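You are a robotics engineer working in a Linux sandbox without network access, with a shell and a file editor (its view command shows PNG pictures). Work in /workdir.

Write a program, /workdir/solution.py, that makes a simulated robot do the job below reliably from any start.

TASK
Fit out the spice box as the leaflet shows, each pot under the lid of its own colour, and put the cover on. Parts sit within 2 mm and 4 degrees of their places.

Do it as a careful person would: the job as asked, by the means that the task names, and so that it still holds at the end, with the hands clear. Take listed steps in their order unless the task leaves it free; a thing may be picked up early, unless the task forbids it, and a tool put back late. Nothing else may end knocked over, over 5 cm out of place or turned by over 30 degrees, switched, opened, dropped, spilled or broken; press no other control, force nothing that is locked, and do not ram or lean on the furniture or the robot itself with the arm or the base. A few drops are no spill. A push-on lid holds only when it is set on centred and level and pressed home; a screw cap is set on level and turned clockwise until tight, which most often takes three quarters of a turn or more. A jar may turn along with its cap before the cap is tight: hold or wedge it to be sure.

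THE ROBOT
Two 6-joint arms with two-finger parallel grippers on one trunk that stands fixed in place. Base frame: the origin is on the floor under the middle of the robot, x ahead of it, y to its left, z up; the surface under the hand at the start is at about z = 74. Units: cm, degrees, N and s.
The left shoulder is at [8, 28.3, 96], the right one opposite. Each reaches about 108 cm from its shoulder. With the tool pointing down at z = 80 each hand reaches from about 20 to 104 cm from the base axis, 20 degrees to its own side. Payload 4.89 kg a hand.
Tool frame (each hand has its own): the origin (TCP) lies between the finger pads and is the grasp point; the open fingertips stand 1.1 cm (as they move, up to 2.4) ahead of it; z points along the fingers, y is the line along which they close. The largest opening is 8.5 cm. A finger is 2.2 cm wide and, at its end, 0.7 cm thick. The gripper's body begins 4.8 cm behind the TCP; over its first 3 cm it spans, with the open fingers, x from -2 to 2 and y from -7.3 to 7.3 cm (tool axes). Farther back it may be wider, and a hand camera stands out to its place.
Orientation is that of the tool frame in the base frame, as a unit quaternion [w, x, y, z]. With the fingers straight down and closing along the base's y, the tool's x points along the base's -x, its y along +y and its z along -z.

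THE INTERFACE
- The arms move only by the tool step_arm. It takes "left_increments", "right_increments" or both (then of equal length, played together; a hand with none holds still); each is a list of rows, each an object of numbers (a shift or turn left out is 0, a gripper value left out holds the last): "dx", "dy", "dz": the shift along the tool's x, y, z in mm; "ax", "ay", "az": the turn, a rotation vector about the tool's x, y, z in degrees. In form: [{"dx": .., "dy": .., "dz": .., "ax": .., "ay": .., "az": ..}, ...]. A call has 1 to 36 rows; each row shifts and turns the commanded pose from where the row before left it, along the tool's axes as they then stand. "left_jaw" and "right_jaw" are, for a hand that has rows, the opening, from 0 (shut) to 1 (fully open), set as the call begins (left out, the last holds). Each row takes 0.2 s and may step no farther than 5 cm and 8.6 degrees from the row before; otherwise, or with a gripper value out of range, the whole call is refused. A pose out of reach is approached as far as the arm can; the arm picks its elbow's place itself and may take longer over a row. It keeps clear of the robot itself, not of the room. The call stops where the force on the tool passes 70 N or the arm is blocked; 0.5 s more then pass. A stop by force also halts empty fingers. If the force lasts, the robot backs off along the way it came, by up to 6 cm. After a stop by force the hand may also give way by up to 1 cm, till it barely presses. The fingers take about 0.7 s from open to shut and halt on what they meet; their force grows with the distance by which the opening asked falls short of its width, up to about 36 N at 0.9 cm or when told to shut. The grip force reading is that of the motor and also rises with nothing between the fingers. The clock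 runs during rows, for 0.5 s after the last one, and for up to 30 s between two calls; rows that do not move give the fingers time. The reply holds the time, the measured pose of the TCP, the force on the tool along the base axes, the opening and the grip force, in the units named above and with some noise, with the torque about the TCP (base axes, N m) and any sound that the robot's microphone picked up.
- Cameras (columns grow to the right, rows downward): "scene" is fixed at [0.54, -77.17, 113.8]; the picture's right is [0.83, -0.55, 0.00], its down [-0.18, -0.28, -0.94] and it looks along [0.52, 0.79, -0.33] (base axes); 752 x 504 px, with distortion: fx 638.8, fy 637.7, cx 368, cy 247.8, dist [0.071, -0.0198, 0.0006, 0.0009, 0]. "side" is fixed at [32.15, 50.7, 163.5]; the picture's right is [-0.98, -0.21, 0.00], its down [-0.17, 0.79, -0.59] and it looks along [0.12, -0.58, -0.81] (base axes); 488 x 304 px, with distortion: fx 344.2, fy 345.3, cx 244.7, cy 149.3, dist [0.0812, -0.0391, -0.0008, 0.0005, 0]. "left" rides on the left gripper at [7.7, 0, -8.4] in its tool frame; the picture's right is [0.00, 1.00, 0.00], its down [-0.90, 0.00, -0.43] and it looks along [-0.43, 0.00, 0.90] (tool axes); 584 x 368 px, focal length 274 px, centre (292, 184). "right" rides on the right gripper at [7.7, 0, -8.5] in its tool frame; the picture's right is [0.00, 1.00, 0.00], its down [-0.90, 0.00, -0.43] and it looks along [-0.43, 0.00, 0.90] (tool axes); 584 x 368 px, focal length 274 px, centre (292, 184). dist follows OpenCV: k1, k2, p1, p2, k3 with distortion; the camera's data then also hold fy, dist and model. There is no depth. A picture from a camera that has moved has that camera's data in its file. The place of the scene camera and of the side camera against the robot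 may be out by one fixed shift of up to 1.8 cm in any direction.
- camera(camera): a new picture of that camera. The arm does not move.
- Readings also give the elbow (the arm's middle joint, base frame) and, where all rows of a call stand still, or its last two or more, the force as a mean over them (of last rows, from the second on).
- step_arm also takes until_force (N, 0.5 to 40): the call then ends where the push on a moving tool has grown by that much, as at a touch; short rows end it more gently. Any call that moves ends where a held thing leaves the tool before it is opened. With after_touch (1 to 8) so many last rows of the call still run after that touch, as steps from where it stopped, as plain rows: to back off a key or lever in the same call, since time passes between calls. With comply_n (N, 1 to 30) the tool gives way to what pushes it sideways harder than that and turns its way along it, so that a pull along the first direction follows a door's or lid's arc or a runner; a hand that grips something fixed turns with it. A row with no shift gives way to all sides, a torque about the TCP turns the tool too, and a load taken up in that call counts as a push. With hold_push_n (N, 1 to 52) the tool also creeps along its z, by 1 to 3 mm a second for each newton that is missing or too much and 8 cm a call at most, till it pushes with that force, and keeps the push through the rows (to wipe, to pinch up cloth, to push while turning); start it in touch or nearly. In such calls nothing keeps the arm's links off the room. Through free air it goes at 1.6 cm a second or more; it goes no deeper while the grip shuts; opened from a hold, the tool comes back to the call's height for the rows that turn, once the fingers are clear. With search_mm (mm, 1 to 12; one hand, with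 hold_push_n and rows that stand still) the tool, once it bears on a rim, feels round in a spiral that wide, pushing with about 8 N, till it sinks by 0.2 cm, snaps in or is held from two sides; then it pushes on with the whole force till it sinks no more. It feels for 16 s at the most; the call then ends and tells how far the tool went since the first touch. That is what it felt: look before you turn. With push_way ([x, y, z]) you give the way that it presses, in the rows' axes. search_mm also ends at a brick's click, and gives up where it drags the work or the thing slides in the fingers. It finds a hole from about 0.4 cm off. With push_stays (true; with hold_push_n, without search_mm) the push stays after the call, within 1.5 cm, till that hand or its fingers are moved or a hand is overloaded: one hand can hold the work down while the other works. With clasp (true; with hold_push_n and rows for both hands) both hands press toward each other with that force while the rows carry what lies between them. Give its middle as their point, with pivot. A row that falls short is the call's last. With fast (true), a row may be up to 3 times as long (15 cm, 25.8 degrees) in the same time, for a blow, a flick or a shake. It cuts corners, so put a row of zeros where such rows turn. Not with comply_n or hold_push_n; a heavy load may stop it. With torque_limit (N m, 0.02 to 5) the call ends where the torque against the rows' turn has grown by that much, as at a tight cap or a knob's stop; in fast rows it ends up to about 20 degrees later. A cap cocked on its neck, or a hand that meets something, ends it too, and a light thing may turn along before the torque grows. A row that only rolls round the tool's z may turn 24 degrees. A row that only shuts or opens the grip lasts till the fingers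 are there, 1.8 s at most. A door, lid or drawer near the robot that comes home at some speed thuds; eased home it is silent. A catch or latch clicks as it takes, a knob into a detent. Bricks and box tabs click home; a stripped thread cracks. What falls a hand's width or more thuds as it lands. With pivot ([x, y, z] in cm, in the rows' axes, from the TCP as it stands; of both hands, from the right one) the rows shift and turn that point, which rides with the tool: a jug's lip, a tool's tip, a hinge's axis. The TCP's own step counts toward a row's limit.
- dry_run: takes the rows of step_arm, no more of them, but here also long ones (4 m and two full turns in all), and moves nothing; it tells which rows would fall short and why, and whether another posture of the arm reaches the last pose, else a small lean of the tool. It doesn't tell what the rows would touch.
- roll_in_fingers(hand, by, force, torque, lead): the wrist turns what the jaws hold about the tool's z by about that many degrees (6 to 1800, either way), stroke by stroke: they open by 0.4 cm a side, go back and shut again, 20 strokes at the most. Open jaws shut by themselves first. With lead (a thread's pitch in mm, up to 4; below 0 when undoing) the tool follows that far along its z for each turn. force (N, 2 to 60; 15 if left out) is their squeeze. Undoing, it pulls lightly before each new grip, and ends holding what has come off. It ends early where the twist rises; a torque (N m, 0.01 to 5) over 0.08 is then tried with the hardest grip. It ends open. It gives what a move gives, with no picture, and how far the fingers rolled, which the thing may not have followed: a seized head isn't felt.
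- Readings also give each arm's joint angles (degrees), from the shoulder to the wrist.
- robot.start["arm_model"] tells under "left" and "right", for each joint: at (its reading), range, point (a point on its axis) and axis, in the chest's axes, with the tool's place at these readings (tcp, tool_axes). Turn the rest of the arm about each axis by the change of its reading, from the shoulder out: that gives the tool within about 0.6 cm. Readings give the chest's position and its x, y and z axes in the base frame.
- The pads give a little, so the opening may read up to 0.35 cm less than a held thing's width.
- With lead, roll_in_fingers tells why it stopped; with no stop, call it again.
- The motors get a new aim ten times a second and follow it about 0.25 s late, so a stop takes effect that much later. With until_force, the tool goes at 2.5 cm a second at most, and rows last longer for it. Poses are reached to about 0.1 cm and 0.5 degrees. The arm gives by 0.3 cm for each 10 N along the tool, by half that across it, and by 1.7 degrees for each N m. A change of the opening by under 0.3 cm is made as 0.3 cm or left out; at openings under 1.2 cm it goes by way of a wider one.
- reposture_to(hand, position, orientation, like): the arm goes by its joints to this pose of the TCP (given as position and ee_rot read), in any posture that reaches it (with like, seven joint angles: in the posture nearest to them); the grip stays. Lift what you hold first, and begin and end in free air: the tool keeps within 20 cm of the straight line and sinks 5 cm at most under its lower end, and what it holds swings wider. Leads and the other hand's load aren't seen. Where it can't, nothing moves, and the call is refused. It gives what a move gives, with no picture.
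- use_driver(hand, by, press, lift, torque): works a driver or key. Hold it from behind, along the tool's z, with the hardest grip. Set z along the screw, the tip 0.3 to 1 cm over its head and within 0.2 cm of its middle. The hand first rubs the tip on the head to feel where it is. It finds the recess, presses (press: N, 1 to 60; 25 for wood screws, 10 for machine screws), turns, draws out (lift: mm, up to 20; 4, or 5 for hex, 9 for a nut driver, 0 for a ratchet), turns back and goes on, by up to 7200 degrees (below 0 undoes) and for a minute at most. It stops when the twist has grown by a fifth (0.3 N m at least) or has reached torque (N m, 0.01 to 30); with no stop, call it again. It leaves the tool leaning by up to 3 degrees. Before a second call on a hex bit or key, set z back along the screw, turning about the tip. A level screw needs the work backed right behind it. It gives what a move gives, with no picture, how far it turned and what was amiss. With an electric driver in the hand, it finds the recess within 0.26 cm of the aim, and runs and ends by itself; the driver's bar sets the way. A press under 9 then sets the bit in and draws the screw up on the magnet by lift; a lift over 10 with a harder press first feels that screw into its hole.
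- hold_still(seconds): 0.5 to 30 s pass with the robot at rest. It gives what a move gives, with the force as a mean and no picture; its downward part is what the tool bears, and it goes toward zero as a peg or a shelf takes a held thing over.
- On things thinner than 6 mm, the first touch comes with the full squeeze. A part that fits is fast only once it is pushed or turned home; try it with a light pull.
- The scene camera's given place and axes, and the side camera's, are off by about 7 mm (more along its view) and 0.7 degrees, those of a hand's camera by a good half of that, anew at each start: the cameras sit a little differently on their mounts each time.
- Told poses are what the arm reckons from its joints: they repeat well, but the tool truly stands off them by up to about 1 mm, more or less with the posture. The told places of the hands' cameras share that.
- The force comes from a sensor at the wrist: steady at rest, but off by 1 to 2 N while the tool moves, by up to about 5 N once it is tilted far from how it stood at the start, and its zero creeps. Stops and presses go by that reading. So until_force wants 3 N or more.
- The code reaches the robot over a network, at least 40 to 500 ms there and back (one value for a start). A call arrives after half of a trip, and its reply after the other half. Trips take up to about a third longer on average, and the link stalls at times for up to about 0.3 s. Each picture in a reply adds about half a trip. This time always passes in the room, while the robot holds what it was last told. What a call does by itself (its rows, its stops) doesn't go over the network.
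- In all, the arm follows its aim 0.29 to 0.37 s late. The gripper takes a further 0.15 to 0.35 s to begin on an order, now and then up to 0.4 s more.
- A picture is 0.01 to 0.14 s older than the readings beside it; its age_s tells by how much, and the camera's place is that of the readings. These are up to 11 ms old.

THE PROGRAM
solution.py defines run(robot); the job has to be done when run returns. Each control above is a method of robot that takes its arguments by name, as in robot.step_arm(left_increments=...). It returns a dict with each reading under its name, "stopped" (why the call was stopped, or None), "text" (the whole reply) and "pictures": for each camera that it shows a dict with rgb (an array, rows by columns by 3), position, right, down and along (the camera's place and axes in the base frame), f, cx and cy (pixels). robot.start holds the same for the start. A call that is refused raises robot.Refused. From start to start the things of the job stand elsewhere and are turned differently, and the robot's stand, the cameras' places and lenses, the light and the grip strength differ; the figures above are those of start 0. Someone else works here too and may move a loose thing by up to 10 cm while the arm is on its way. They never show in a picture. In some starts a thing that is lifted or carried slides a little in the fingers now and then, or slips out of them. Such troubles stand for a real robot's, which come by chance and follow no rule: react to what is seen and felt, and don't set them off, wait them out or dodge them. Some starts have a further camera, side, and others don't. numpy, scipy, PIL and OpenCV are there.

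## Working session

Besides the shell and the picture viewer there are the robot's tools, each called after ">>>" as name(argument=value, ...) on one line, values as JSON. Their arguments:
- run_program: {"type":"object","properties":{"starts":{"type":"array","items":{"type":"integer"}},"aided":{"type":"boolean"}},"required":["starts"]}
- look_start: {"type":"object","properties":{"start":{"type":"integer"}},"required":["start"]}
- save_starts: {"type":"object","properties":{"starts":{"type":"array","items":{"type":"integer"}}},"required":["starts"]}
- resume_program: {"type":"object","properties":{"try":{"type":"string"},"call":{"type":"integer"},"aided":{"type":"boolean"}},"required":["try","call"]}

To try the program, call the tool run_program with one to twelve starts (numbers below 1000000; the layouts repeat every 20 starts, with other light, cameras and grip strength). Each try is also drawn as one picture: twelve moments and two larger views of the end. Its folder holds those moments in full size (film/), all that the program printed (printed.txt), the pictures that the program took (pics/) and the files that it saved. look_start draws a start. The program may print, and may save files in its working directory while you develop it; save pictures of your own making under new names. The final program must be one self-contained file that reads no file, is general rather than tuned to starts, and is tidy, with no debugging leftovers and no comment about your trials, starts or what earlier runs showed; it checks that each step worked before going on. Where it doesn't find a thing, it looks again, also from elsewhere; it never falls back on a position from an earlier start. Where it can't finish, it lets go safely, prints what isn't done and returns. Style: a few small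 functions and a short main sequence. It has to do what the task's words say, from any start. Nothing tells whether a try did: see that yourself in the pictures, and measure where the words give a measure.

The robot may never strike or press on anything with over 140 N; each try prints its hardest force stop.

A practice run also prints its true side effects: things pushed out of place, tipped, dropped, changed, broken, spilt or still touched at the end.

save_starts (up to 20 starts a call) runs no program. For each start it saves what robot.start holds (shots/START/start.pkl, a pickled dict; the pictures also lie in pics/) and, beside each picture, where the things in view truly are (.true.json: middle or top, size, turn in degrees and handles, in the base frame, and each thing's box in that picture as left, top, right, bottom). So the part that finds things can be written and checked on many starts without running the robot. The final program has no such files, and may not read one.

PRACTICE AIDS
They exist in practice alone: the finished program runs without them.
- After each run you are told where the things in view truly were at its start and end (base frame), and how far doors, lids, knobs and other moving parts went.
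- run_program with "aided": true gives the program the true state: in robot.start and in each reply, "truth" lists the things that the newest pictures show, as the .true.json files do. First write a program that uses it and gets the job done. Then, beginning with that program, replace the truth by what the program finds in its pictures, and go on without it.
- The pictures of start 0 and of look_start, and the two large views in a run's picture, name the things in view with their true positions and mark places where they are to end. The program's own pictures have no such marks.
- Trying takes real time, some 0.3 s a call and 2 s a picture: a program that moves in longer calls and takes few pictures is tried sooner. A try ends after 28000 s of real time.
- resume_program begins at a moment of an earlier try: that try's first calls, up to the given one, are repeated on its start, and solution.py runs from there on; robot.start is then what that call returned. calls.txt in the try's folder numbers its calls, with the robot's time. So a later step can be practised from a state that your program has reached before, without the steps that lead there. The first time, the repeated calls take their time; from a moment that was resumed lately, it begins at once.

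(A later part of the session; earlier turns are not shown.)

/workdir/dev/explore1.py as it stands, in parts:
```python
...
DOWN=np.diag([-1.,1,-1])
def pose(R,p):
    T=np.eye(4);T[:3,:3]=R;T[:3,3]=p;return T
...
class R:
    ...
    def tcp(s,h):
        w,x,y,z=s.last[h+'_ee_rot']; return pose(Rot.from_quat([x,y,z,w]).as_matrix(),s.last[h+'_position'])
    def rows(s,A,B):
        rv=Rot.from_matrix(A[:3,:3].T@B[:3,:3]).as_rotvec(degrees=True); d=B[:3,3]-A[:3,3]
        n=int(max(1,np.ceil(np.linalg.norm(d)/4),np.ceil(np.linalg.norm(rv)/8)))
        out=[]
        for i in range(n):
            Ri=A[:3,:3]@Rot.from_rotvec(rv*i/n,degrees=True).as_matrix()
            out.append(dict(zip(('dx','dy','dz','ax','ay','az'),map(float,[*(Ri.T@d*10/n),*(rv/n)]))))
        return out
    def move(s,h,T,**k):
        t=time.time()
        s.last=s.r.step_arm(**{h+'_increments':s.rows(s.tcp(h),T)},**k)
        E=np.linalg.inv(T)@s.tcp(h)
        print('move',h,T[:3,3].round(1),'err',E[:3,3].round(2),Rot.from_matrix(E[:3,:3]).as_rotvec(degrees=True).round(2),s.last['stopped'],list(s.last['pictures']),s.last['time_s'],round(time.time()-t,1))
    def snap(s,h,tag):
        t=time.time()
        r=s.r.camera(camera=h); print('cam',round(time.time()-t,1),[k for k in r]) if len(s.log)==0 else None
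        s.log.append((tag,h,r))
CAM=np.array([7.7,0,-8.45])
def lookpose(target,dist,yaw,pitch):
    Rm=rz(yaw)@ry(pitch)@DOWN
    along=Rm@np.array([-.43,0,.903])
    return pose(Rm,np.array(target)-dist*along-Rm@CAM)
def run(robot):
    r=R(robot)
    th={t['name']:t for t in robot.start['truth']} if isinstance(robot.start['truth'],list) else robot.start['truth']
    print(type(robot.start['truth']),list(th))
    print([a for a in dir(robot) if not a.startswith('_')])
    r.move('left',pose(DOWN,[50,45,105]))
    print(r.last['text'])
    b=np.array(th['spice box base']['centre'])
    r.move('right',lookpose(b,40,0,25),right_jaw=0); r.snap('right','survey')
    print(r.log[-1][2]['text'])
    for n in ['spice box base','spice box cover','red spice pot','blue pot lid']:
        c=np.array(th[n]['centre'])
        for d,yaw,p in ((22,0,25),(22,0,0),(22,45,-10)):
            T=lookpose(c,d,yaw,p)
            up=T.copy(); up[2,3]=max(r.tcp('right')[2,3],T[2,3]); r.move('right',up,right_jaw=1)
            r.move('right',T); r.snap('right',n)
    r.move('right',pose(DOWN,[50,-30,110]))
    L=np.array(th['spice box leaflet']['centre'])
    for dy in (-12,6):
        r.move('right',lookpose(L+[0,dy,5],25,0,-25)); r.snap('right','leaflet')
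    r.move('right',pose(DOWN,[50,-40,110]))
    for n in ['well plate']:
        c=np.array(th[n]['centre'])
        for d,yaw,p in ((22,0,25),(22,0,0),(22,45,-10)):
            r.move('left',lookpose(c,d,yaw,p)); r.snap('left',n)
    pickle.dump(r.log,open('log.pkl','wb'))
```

```bash
cd /workdir; ls -R runs/003_start0 | head -70; head -60 runs/003_start0/printed.txt | cut -c1-400; head -20 runs/003_start0/calls.txt | cut -c1-200
```

```text
runs/003_start0:
calls.txt
film
film.png
log.pkl
pics
printed.txt
solution.py

runs/003_start0/film:
00_0s.png
01_6s.png
02_12s.png
03_25s.png
04_32s.png
05_37s.png
06_44s.png
07_50s.png
08_57s.png
09_69s.png
10_74s.png
11_75s.png

runs/003_start0/pics:
000_left.json
000_left.png
000_right.json
000_right.png
000_scene.json
000_scene.png
000_side.json
000_side.png
003_right.json
003_right.png
007_right.json
007_right.png
011_right.json
011_right.png
014_right.json
014_right.png
018_right.json
018_right.png
021_right.json
021_right.png
025_right.json
025_right.png
029_right.json
029_right.png
032_right.json
032_right.png
036_right.json
036_right.png
040_right.json
040_right.png
043_right.json
043_right.png
047_right.json
047_right.png
051_right.json
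051_right.png
054_right.json
054_right.png
058_left.json
058_left.png
060_left.json
060_left.png
063_left.json
063_left.png
<class 'list'> ['well plate', 'red spice pot', 'red pot lid', 'green spice pot', 'green pot lid', 'blue spice pot', 'blue pot lid', 'white spice pot', 'white pot lid', 'spice box cover', 'green trinket case', 'spice box base', 'brass paperweight', 'blue felt board', 'spice box leaflet', 'red pill case']
['Refused', 'start']
move left [ 50.  45. 105.] err [ 0.07 -0.05  0.08] [ 0.23 -0.11  0.  ] None [] 1.8 1.4
time_s: 1.8
left_position: [49.93, 44.95, 104.92]
left_ee_rot: [0.001, 0.0, 1.0, -0.002]
left_wrist_force: [-0.5, -0.7, -0.1]
left_torque: [0.12, -0.04, 0.0]
left_width: 8.52
left_gripper_force: 0.0
left_joint angles: [-21.7, -8.5, 0.0, 111.6, 103.2, 89.7, -21.6]
left_elbow: [0.4, 39.0, 138.01]
right_position: [52.78, -18.88, 109.11]
right_ee_rot: [0.0, 0.0, 1.0, 0.0]
right_wrist_force: [0.1, 0.4, -0.3]
right_torque: [-0.04, 0.02, 0.0]
right_width: 8.52
right_gripper_force: 0.1
right_joint angles: [11.4, 2.1, 0.0, 95.5, 97.6, 90.0, 11.4]
right_elbow: [7.4, -41.01, 138.51]
left joints allow a turn about the tool's z of: [150.0, -190.0]
chest position: [0.02, 0.01, 96.01]
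chest axes: [[1.0, 0.0, -0.0001], [0.0, 1.0, 0.0], [0.0001, 0.0, 1.0]]
move right [ 51.6   0.  105.5] err [ 0.03  0.03 -0.03] [ 0.02 -0.29 -0.11] None [] 4.0 2.2
cam 1.2 ['stopped', 'text', 'taken', 'truth', 'pictures']
taken
move right [ 51.7   0.  105.5] err [-0.   -0.03 -0.  ] [0.09 0.41 0.14] None [] 6.5 1.5
move right [51.7  0.  87.5] err [-0.    0.08 -0.  ] [0.11 0.07 0.02] None [] 8.5 2.5
move right [46.7  0.  87.8] err [-0.04 -0.1   0.05] [-0.23 -0.11 -0.11] None [] 10.9 1.5
move right [46.7  0.  87.8] err [-0.03  0.04  0.02] [-0.11 -0.11 -0.11] None [] 12.2 0.9
move right [45.9 -2.6 87.8] err [ 0.03  0.04 -0.08] [0.02 0.08 0.05] None [] 15.0 2.3
move right [45.9 -2.6 87.3] err [-0.03  0.07 -0.01] [-0.11  0.13  0.27] None [] 16.2 1.2
move right [ 60.4 -26.3  89.5] err [ 0.03 -0.05 -0.07] [-0.22 -0.4  -0.05] None [] 19.6 2.5
move right [ 60.4 -26.3  89.5] err [-0.04 -0.02  0.01] [ 0.09 -0.04  0.14] None [] 20.9 1.7
move right [ 55.4 -26.3  89.8] err [-0.02  0.02 -0.03] [ 0.11  0.   -0.23] None [] 23.3 1.7
move right [ 55.4 -26.3  89.8] err [-0.01  0.05 -0.02] [ 0.11  0.11 -0.23] None [] 24.6 1.1
move right [ 54.6 -28.9  89.8] err [ 0.08 -0.03  0.02] [-0.16 -0.01  0.43] None [] 27.4 2.7
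move right [ 54.6 -28.9  89.3] err [-0.05  0.08  0.01] [ 0.2  -0.1  -0.12] None [] 28.6 1.2
move right [ 35.4 -12.1  89.3] err [ 0.07 -0.08  0.01] [0.09 0.18 0.14] None [] 31.9 2.5
move right [ 35.4 -12.1  88.1] err [-0.02  0.03 -0.07] [-0.14  0.29  0.09] None [] 33.1 1.6
move right [ 30.4 -12.1  88.4] err [-0.02 -0.05  0.05] [ 0.   -0.34 -0.11] None [] 35.6 1.7
move right [ 30.4 -12.1  88.4] err [-0.01 -0.05  0.05] [ 0.   -0.23 -0.11] None [] 36.8 1.1
move right [ 29.6 -14.7  88.4] err [-0.09  0.01 -0.01] [-0.35  0.04 -0.07] None [] 39.7 2.8
move right [ 29.6 -14.7  87.9] err [ 0.02  0.08 -0.03] [ 0.23  0.15 -0.01] None [] 41.0 1.3
move right [37.3  4.9 88. ] err [-0.02  0.01  0.  ] [-0.05  0.29  0.22] None [] 44.3 2.5
move right [37.3  4.9 87.1] err [-0.01 -0.05 -0.  ] [ 0.3  -0.04 -0.29] None [] 45.5 2.0
move right [32.3  4.9 87.4] err [-0.12  0.04 -0.09] [-0.34 -0.11  0.46] None [] 48.0 1.9
move right [32.3  4.9 87.4] err [0.09 0.   0.05] [-0.34  0.   -0.11] None [] 49.2 1.1
move right [31.5  2.3 87.4] err [ 0.06 -0.06 -0.  ] [ 0.21  0.16 -0.22] None [] 52.0 2.7
move right [31.5  2.3 86.9] err [-0.05  0.08 -0.01] [0.4  0.36 0.02] None [] 53.3 1.3
move right [ 50. -30. 110.] err [-0.01 -0.21  0.29] [-0.57  0.    0.  ] None [] 57.2 3.1
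move right [ 74.2 -18.  103.8] err [ 0.05 -0.04  0.07] [0.05 0.51 0.22] None [] 59.6 2.9
move right [ 74.2   0.  103.8] err [0.07 0.07 0.04] [ 0.22 -0.07 -0.05] None [] 62.3 2.1
move right [ 50. -40. 110.] err [-0.15 -0.14  0.25] [-0.46 -0.69 -0.23] None [] 66.3 3.6
move left [51.1 28.1 87.6] err [-0.18  0.04 -0.04] [-0.11 -0.18 -0.02] None [] 68.9 2.6
move left [46.1 28.1 87.9] err [ 0.04  0.04 -0.03] [ 0.11 -0.23 -0.23] None [] 71.4 2.1
move left [45.3 25.5 87.4] err [-0.03 -0.05  0.01] [ 0.1   0.12 -0.21] None [] 74.3 2.3
1 1.8 s step_arm
2 4.0 s step_arm
3 4.5 s camera
4 6.5 s step_arm
5 8.5 s step_arm
6 8.9 s camera
7 10.9 s step_arm
8 12.2 s step_arm
9 12.6 s camera
10 15.0 s step_arm
11 16.2 s step_arm
12 16.7 s camera
13 19.6 s step_arm
14 20.9 s step_arm
15 21.3 s camera
16 23.3 s step_arm
17 24.6 s step_arm
18 25.0 s camera
19 27.4 s step_arm
20 28.6 s step_arm
```

```bash
cd /workdir; cat > dev/mont.py <<'E'
import cv2,numpy as np,sys
def mont(files,out,cols=3,scale=1.0,crop=None):
    ims=[cv2.imread(f) if isinstance(f,str) else f for f in files]
    if crop: ims=[i[crop[1]:crop[3],crop[0]:crop[2]] for i in ims]
    ims=[cv2.resize(i,None,fx=scale,fy=scale,interpolation=cv2.INTER_CUBIC) for i in ims]
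    h=max(i.shape[0] for i in ims); w=max(i.shape[1] for i in ims)
    ims=[cv2.copyMakeBorder(i,0,h-i.shape[0],0,w-i.shape[1],cv2.BORDER_CONSTANT) for i in ims]
    while len(ims)%cols: ims.append(np.zeros_like(ims[0]))
    cv2.imwrite(out,np.vstack([np.hstack(ims[i:i+cols]) for i in range(0,len(ims),cols)]))
E
cd dev; python3 -c "
from mont import *
import glob
f=sorted(glob.glob('../runs/003_start0/pics/0*_right.png'))[1:]+sorted(glob.glob('../runs/003_start0/pics/0*_left.png'))[1:]
mont(f[1:7]+f[15:18],'../pics/a.png',3,2.6,(180,80,410,290))
mont(f[7:13],'../pics/b.png',3,5,(237,129,347,239))
mont([f[0]]+f[13:15],'../pics/c.png',2,1.6)
"
```

```text
(no output)
```

View /workdir/pics/a.png

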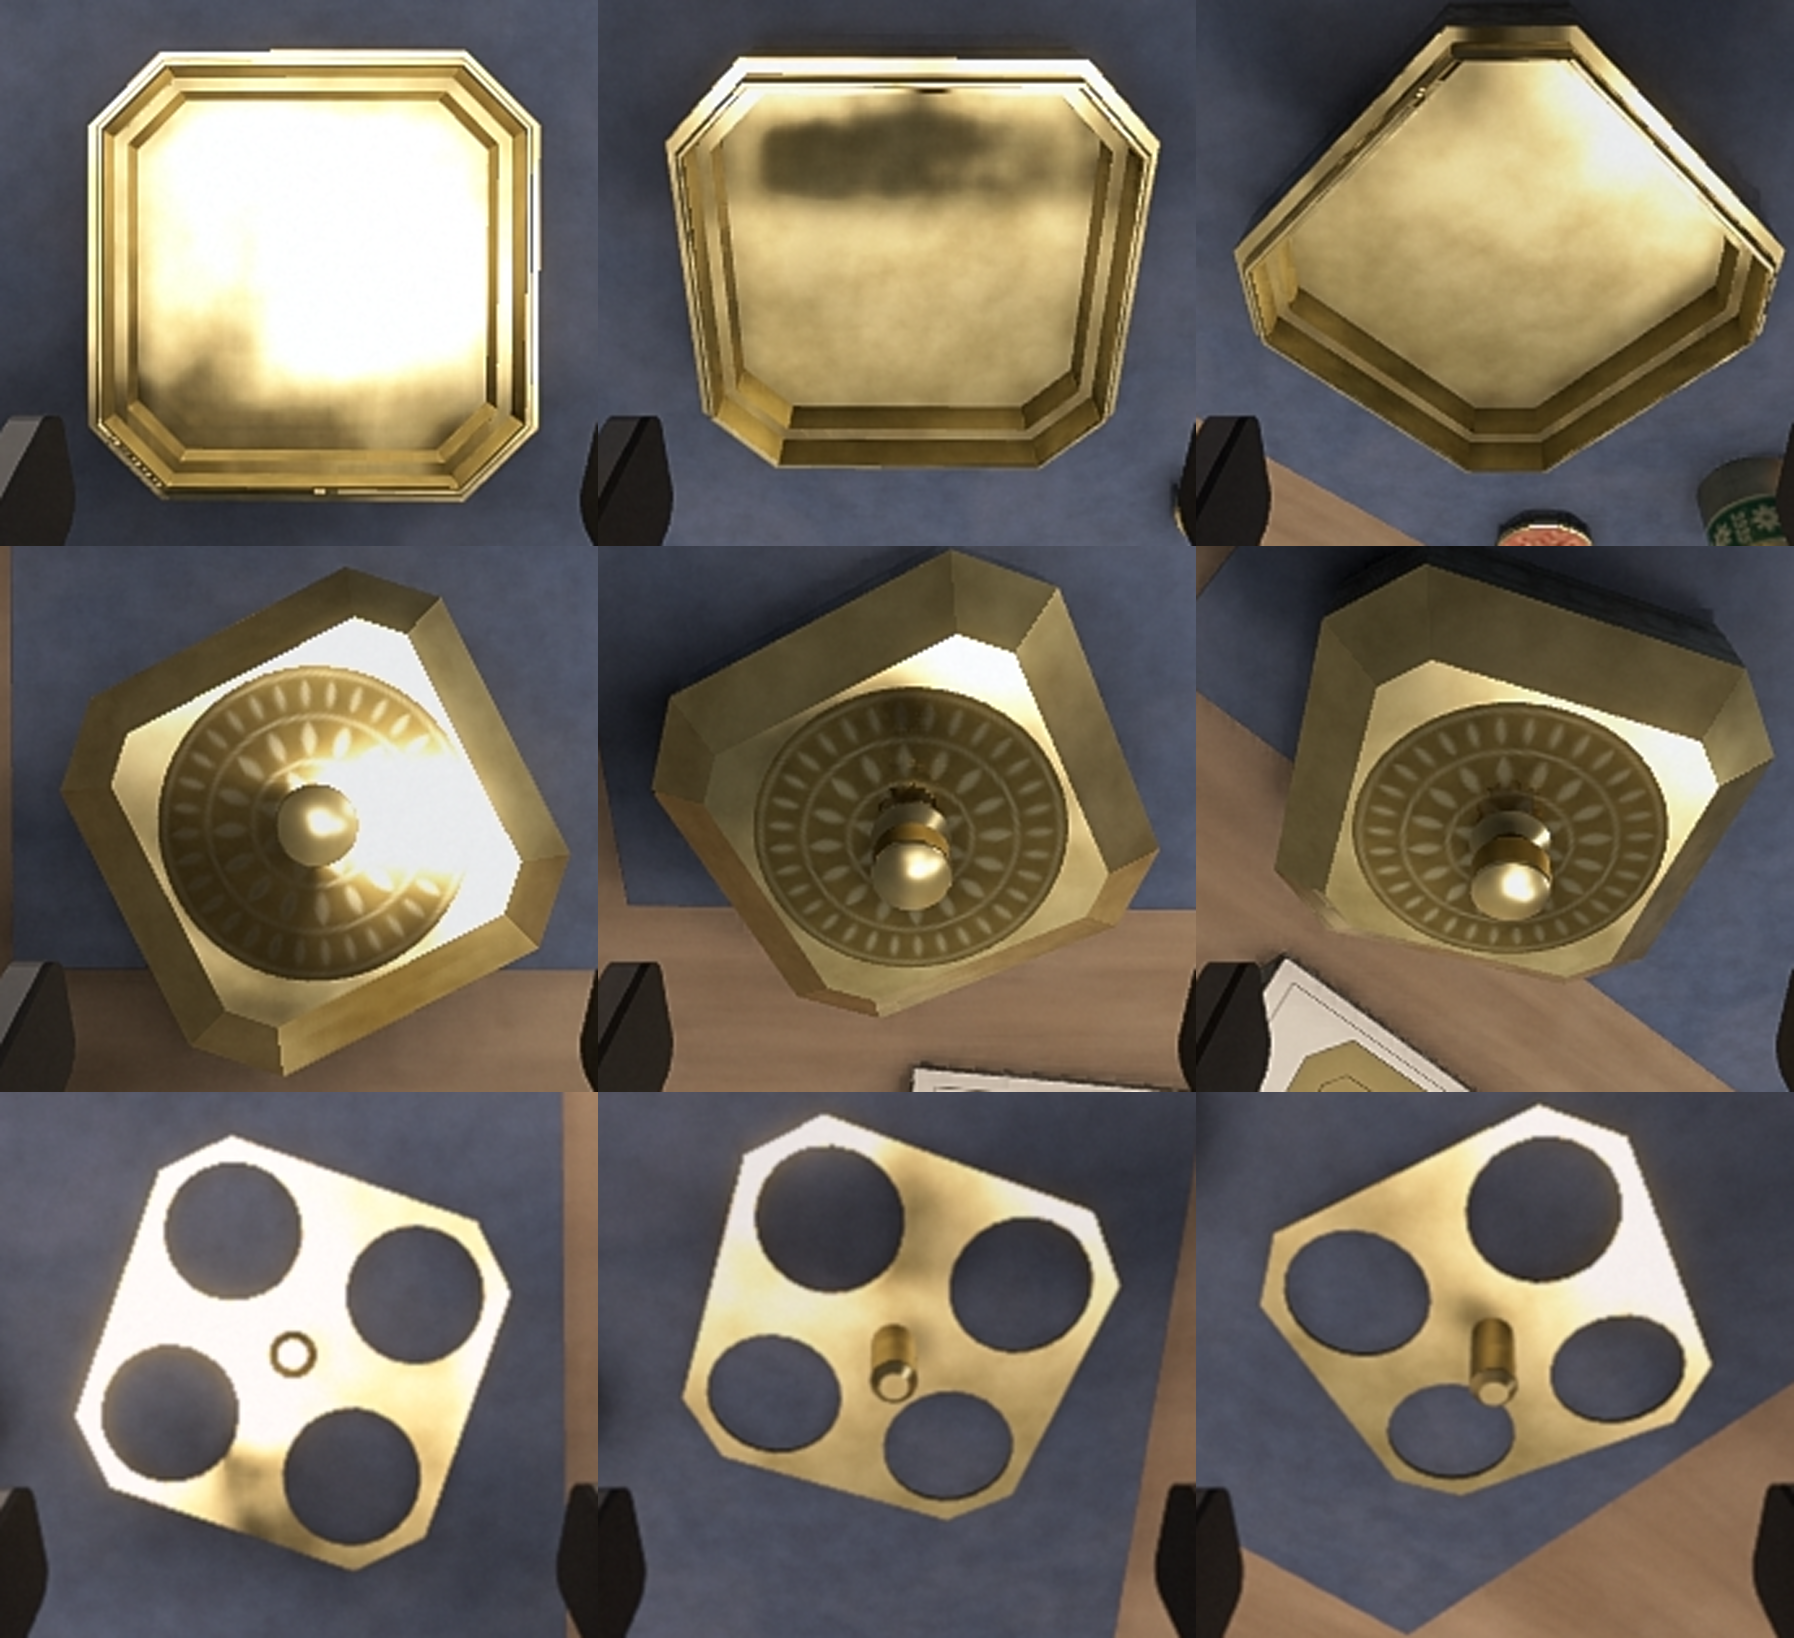

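View /workdir/pics/b.png

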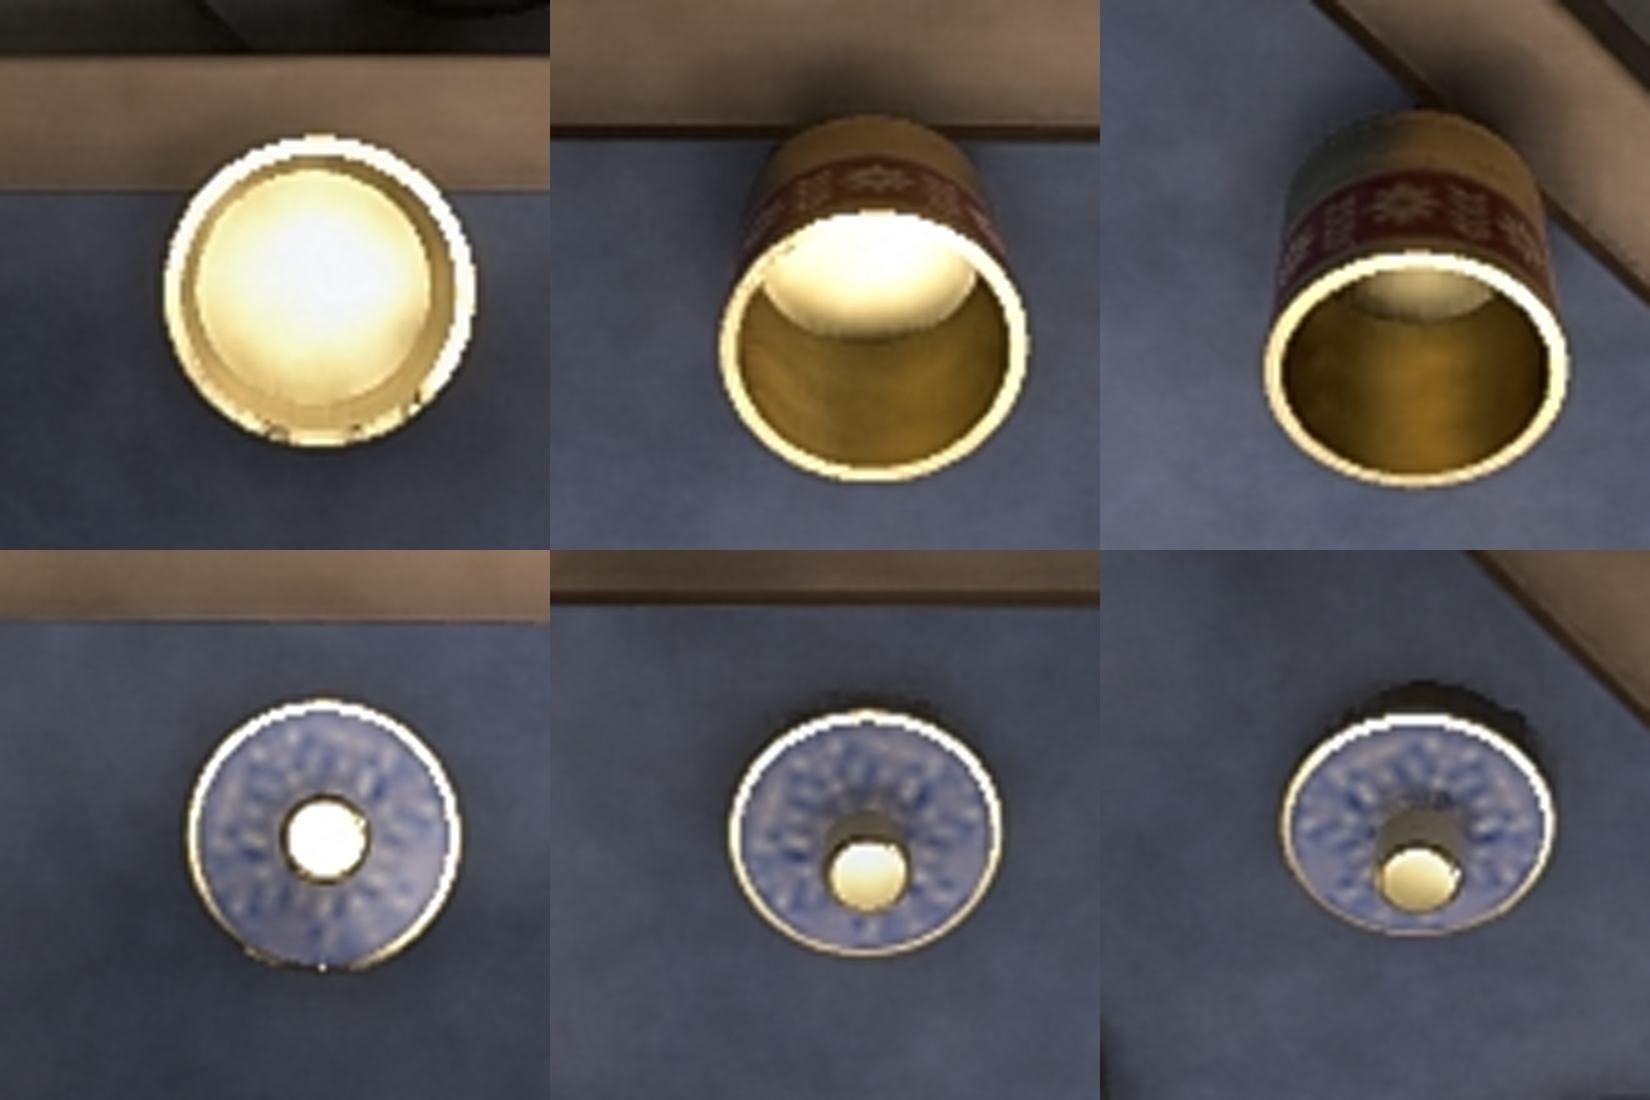

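View /workdir/pics/c.png

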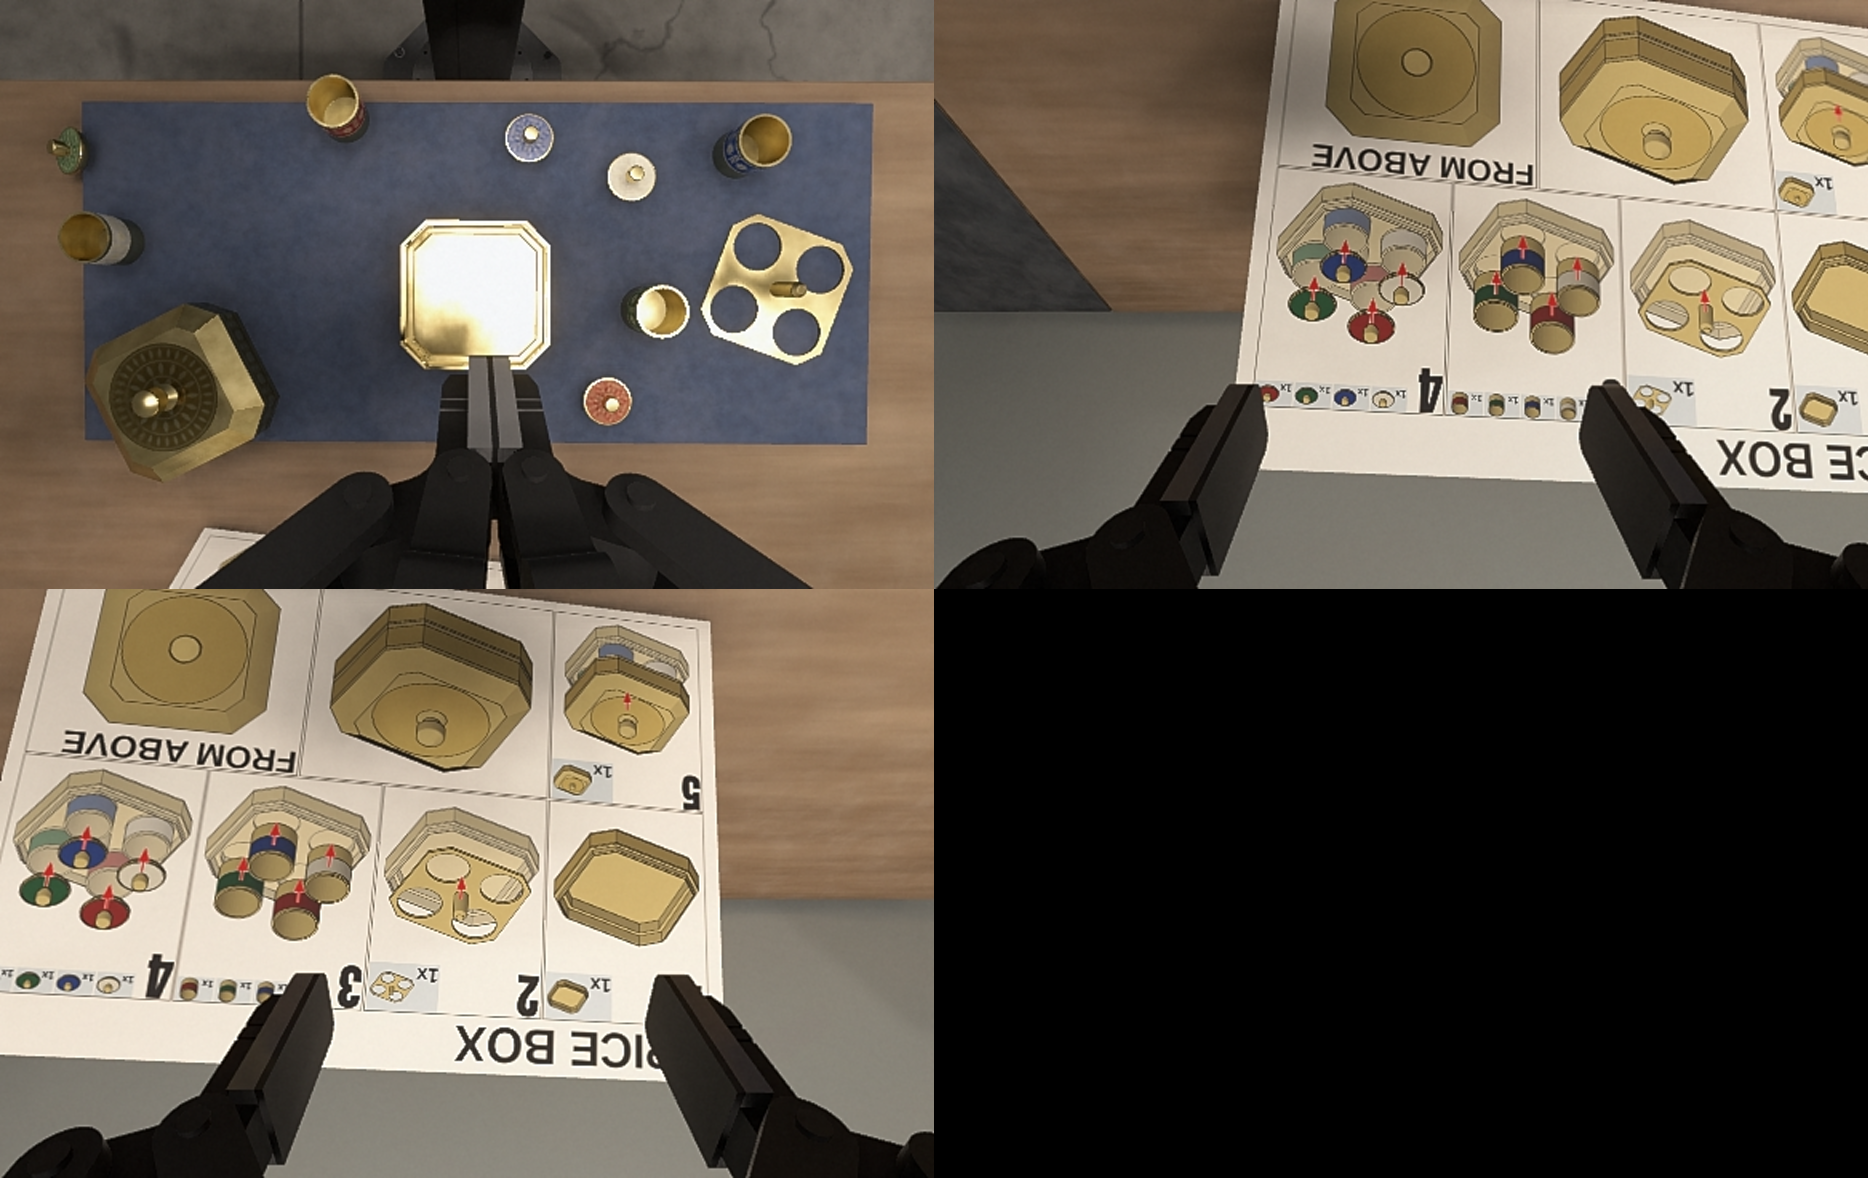

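```bash
cd /workdir && python3 - <<'E'
s=open('dev/explore1.py').read()
head=s[:s.index('def run(robot)')]
head=head.replace("s.log.append((tag,h,r))","s.log.append((tag,h,r,s.tcp(h),s.last[h+'_width']))")
head=head.replace("print('cam',round(time.time()-t,1),[k for k in r]) if len(s.log)==0 else None","pass")
head=head.replace("        print('move',h","        if s.last['stopped'] or np.abs(E[:3,3]).max()>.3: print('move',h")
open('dev/head.py','w').write(head)
open('solution.py','w').write(head+'''
def run(robot):
    r=R(robot)
    th={t['name']:t for t in robot.start['truth']}
    r.move('left',pose(DOWN,[50,50,105]))
    def err(h,T,tag):
        E=np.linalg.inv(T)@r.tcp(h); print(tag,E[:3,3].round(2),Rot.from_matrix(E[:3,:3]).as_rotvec(degrees=True).round(2))
    T=pose(DOWN,[66,-2,92]); r.move('right',T); err('right',T,'move')
    for i in range(3):
        r.last=robot.hold_still(seconds=0.5); err('right',T,'hold')
    for i in range(4):
        r.last=robot.step_arm(right_increments=[{}]); err('right',T,'zero')
    for i in range(4):
        r.last=robot.step_arm(right_increments=[{'dx':0.3}]); err('right',T,'dx.3')
    for i in range(4):
        r.move('right',T); err('right',T,'again')
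    for i in range(4):
        r.last=robot.step_arm(right_increments=r.rows(r.tcp('right'),T)+[{}]*3); err('right',T,'again+still')
    for i in range(2):
        r.last=robot.step_arm(right_increments=[{'dz':3}]*5,until_force=5); T=T@pose(np.eye(3),[0,0,1.5]); err('right',T,'down')
    print(robot.dry_run(right_increments=[{'dx':-600}]))
    def tour(h,n,views):
        c=np.array(th[n]['centre'])
        for d,yaw,p in views:
            T=lookpose(c,d,yaw,p)
            if T[2,3]<85: T[2,3]=85
            if np.linalg.norm(T[:2,3]-r.tcp(h)[:2,3])>15:
                up=T.copy(); up[2,3]=93; r.move(h,up)
            r.move(h,T); r.last=robot.hold_still(seconds=0.5); r.snap(h,n)
    tour('right','spice box base',[(21,0,25),(23,0,0),(21,0,-20),(17,0,-40),(23,60,0),(23,120,0),(30,60,25),(23,-60,0),(23,-120,0),(30,-60,-10),(30,0,0)])
    V=[(20,0,25),(20,0,0),(18,0,-20),(16,0,-40),(20,70,0),(20,-70,0)]
    tour('right','spice box cover',[(d+4,y,p) for d,y,p in V])
    tour('right','red spice pot',V)
    tour('right','green pot lid',V)
    tour('right','blue pot lid',V+[(15,-90,-35),(15,-45,-35),(20,0,0)])
    r.move('right',pose(DOWN,[50,-50,105]))
    tour('left','well plate',V+[(23,130,0),(30,70,25),(23,0,0),(23,-130,0),(30,-50,10)])
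    pickle.dump(r.log,open('log.pkl','wb'))
''')
E
```

```text
(no output)
```

>>> run_program(starts=[1], aided=true)

```text
start 1: the program ran to its end; ended at 273 s after 176 calls; force stops 0; side effects: none; picture: runs/004_start1/film.png
truly, at the start (base frame, cm): well plate middle [68.6, 31.3, 76.5], turned 142.0 degrees; red spice pot middle [79.8, -14.2, 77.0], turned 127.0 degrees; red pot lid middle [81.5, 28.5, 76.0], turned -174.0 degrees; green spice pot middle [60.9, 16.1, 77.0], turned 80.0 degrees; green pot lid middle [63.3, -25.2, 76.0], turned -90.0 degrees; blue spice pot middle [50.9, 16.1, 77.0], turned -61.0 degrees; blue pot lid middle [57.1, -37.6, 75.8], turned 11.0 degrees; white spice pot middle [56.2, -14.0, 77.0], turned 64.0 degrees; white pot lid middle [55.1, 33.1, 76.0], turned -133.0 degrees; spice box cover middle [77.1, -30.3, 78.4], turned 28.0 degrees; spice box base middle [68.5, 0.0, 76.4], turned -90.0 degrees; blue felt board middle [66.5, 0.0, 74.4], turned -90.0 degrees
truly, at the end (base frame, cm): well plate middle [68.6, 31.3, 76.5], turned 142.0 degrees; red spice pot middle [79.8, -14.2, 77.0], turned 127.0 degrees; red pot lid middle [81.5, 28.5, 76.0], turned -174.0 degrees; green spice pot middle [60.9, 16.1, 77.0], turned 80.0 degrees; green pot lid middle [63.3, -25.2, 76.0], turned -90.0 degrees; blue spice pot middle [50.9, 16.1, 77.0], turned -61.0 degrees; blue pot lid middle [57.1, -37.6, 75.8], turned 11.0 degrees; white spice pot middle [56.2, -14.0, 77.0], turned 64.0 degrees; white pot lid middle [55.1, 33.1, 76.0], turned -133.0 degrees; spice box cover middle [77.1, -30.3, 78.4], turned 28.0 degrees; brass paperweight middle [67.0, 62.5, 74.8], turned 100.0 degrees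; red pill case middle [58.0, 62.5, 74.9], turned 90.0 degrees; spice box base middle [68.5, 0.0, 76.4], turned -90.0 degrees; blue felt board middle [66.5, 0.0, 74.4], turned -90.0 degrees; green trinket case middle [77.0, 66.0, 74.8], turned -96.0 degrees; brown mailer right inner wall middle [63.0, 70.3, 74.1], turned to 0.0 degrees (shut 90.0, open 0.0)
truly, parts that move: brown mailer right inner wall turns from 90 (shut) to 0 (open) degrees: 0 at the start, 0 to 0 on the way, 0 at the end; brown mailer right wall top turns from 90 (shut) to 0 (open) degrees: 0 at the start, 0 to 0 on the way, 0 at the end; brown mailer right front ear turns from 90 (shut) to 0 (open) degrees: -0 at the start, -0 to -0 on the way, -0 at the end; brown mailer right outer wall turns from 90 (shut) to 0 (open) degrees: -0 at the start, -0 to -0 on the way, -0 at the end
 [79.8, -14.2, 77.0], 'size': [4.4, 4.4, 4.2], 'yaw': 127.0, 'tilt': 0, 'foot_top_z': [74.9, 79.1]}, {'name': 'red pot lid', 'centre': [81.5, 28.5, 76.0], 'size': [4.4, 4.4, 2.2], 'yaw': -174.0, 'tilt': 0, 'foot_top_z': [74.9, 77.1]}, {'name': 'green spice pot', 'centre': [60.9, 16.1, 77.0], 'size': [4.4, 4.4, 4.2], 'yaw': 80.0, 'tilt': 0, 'foot_top_z': [74.9, 79.1]}, {'name': 'green pot lid', 'centre': [63.3, -25.2, 76.0], 'size': [4.4, 4.4, 2.2], 'yaw': -90.0, 'tilt': 0, 'foot_top_z': [74.9, 77.1]}, {'name': 'blue spice pot', 'centre': [50.9, 16.1, 77.0], 'size': [4.4, 4.4, 4.2], 'yaw': -61.0, 'tilt': 0, 'foot_top_z': [74.9, 79.1]}, {'name': 'blue pot lid', 'centre': [57.1, -37.6, 75.8], 'size': [4.4, 4.4, 2.2], 'yaw': 11.0, 'tilt': 29, 'foot_top_z': [73.6, 78.1]}, {'name': 'white spice pot', 'centre': [56.2, -14.0, 77.0], 'size': [4.4, 4.4, 4.2], 'yaw': 64.0, 'tilt': 0, 'foot_top_z': [74.9, 79.1]}, {'name': 'white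 pot lid', 'centre': [55.1, 33.1, 76.0], 'size': [4.4, 4.4, 2.2], 'yaw': -133.0, 'tilt': 0, 'foot_top_z': [74.9, 77.1]}, {'name': 'spice box cover', 'centre': [77.1, -30.3, 78.4], 'size': [13.2, 13.2, 7.0], 'yaw': 28.0, 'tilt': 0, 'foot_top_z': [74.9, 81.9]}, {'name': 'spice box base', 'centre': [68.5, 0.0, 76.4], 'size': [13.2, 13.2, 3.0], 'yaw': -90.0, 'tilt': 0, 'foot_top_z': [74.9, 77.9]}, {'name': 'blue felt board', 'centre': [66.5, 0.0, 74.4], 'size': [74.0, 32.0, 0.9], 'yaw': -90.0, 'tilt': 0, 'foot_top_z': [74.0, 74.9]}, {'name': 'red pill case', 'centre': [58.0, 62.5, 74.9], 'size': [4.8, 4.8, 1.8], 'yaw': 90.0, 'tilt': 0, 'foot_top_z': [74.0, 75.8]}, {'name': 'spice box leaflet', 'centre': [102.1, 5.5, 87.3], 'size': [42.0, 19.3, 26.5], 'yaw': -93.0, 'tilt': 0, 'foot_top_z': [74.0, 100.5]}, {'name': 'brass paperweight', 'centre': [67.0, 62.5, 74.8], 'size': [4.4, 4.4, 1.7], 'yaw': 100.0, 'tilt': 0, 'foot_top_z': [74.0, 75.7]}, {'name': 'brown mailer right inner wall', 'centre': [63.0, 70.3, 74.1], 'handles': [[63.0, 68.3, 74.1]], 'moves': 'turns', 'axis': [-1.0, 0.0, 0.0], 'pivot': [63.0, 73.2, 74.1], 'now': 0.0, 'shut_open': [90.0, 0.0]}], 'pictures': {}}
move right [ 83.  -14.2  93. ] err [ 0.74 -1.79  0.59] [-2.27 -3.14  8.66] None [] 115.8 2.8
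move right [ 83.  -14.2  86.1] err [ 2.7  -1.26 -3.65] [-1.6  -2.24  5.63] None [] 117.1 1.2
move left [70.  29.6 88.8] err [-0.94 -0.07  1.03] [-4.000e-02 -3.700e-01 -5.619e+01] None [] 248.5 2.9
move left [69.7 34.3 95.6] err [ 0.07 -1.12  8.65] [  25.14  -16.18 -114.24] None [] 251.7 1.3
```

```bash
cd /workdir; head -26 runs/004_start1/printed.txt | cut -c1-500; cd dev; python3 -c "
from mont import *
import pickle
L=pickle.load(open('../runs/004_start1/log.pkl','rb'))
print([(i,l[0][-5:]) for i,l in enumerate(L)])
im=lambda i: L[i][2]['pictures'][L[i][1]]['rgb'][:,:,::-1].copy()
mont([im(i)[90:260,150:430] for i in (2,3,13,14,34,35)],'../pics/a.png',2,3.4)
mont([im(i)[134:234,242:342] for i in (19,20,25,26,31,32,35,36)],'../pics/b.png',4,4.8)
"
```

```text
move [0.   0.   0.05] [0.11 0.11 0.  ]
hold [ 0.01 -0.02  0.04] [ 0.   -0.11  0.  ]
hold [ 0.01 -0.02  0.05] [0. 0. 0.]
hold [ 0.01 -0.02  0.05] [0. 0. 0.]
zero [ 0.01 -0.02  0.05] [0. 0. 0.]
zero [ 0.01 -0.02  0.05] [0. 0. 0.]
zero [ 0.01 -0.02  0.05] [0. 0. 0.]
zero [ 0.01 -0.02  0.05] [0. 0. 0.]
dx.3 [ 0.01 -0.02  0.05] [0. 0. 0.]
dx.3 [ 0.01 -0.02  0.05] [0. 0. 0.]
dx.3 [0.08 0.05 0.05] [ 0.   -0.11  0.  ]
dx.3 [ 0.15 -0.04  0.04] [ 0.   -0.11  0.  ]
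again [ 0.01 -0.03  0.05] [0. 0. 0.]
again [-0.06  0.07 -0.07] [0. 0. 0.]
again [ 0.02 -0.04  0.06] [ 0.   -0.11  0.  ]
again [ 0.01 -0.03 -0.07] [0. 0. 0.]
again+still [-0.06  0.04  0.03] [0. 0. 0.]
again+still [0.08 0.05 0.02] [0. 0. 0.]
again+still [ 0.01 -0.04 -0.06] [0. 0. 0.]
again+still [-0.01 -0.04  0.03] [0. 0. 0.]
down [-0.01 -0.02  0.03] [0. 0. 0.]
down [ 0.01 -0.03  0.  ] [0. 0. 0.]
{'stopped': None, 'text': 'right hand would fall short: row 1 (row 1: joint 3 at its end (1 is at the shoulder); short by 38.5 cm and 0.0 degrees; no clear posture reaches the last pose from here)', 'right hand would fall short': 'row 1 (row 1: joint 3 at its end (1 is at the shoulder); short by 38.5 cm and 0.0 degrees; no clear posture reaches the last pose from here)', 'truth': [{'name': 'well plate', 'centre': [68.6, 31.3, 76.5], 'size': [11.9, 11.9, 3.3], 'yaw': 142.0, 'tilt': 0, 'foot_top_z
move right [ 83.  -14.2  93. ] err [ 0.74 -1.79  0.59] [-2.27 -3.14  8.66] None [] 115.8 2.8
move right [ 83.  -14.2  86.1] err [ 2.7  -1.26 -3.65] [-1.6  -2.24  5.63] None [] 117.1 1.2
move left [70.  29.6 88.8] err [-0.94 -0.07  1.03] [-4.000e-02 -3.700e-01 -5.619e+01] None [] 248.5 2.9
[(0, ' base'), (1, ' base'), (2, ' base'), (3, ' base'), (4, ' base'), (5, ' base'), (6, ' base'), (7, ' base'), (8, ' base'), (9, ' base'), (10, ' base'), (11, 'cover'), (12, 'cover'), (13, 'cover'), (14, 'cover'), (15, 'cover'), (16, 'cover'), (17, 'e pot'), (18, 'e pot'), (19, 'e pot'), (20, 'e pot'), (21, 'e pot'), (22, 'e pot'), (23, 't lid'), (24, 't lid'), (25, 't lid'), (26, 't lid'), (27, 't lid'), (28, 't lid'), (29, 't lid'), (30, 't lid'), (31, 't lid'), (32, 't lid'), (33, 't lid'), (34, 't lid'), (35, 't lid'), (36, 't lid'), (37, 't lid'), (38, 'plate'), (39, 'plate'), (40, 'plate'), (41, 'plate'),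 (42, 'plate'), (43, 'plate'), (44, 'plate'), (45, 'plate'), (46, 'plate'), (47, 'plate'), (48, 'plate')]
```

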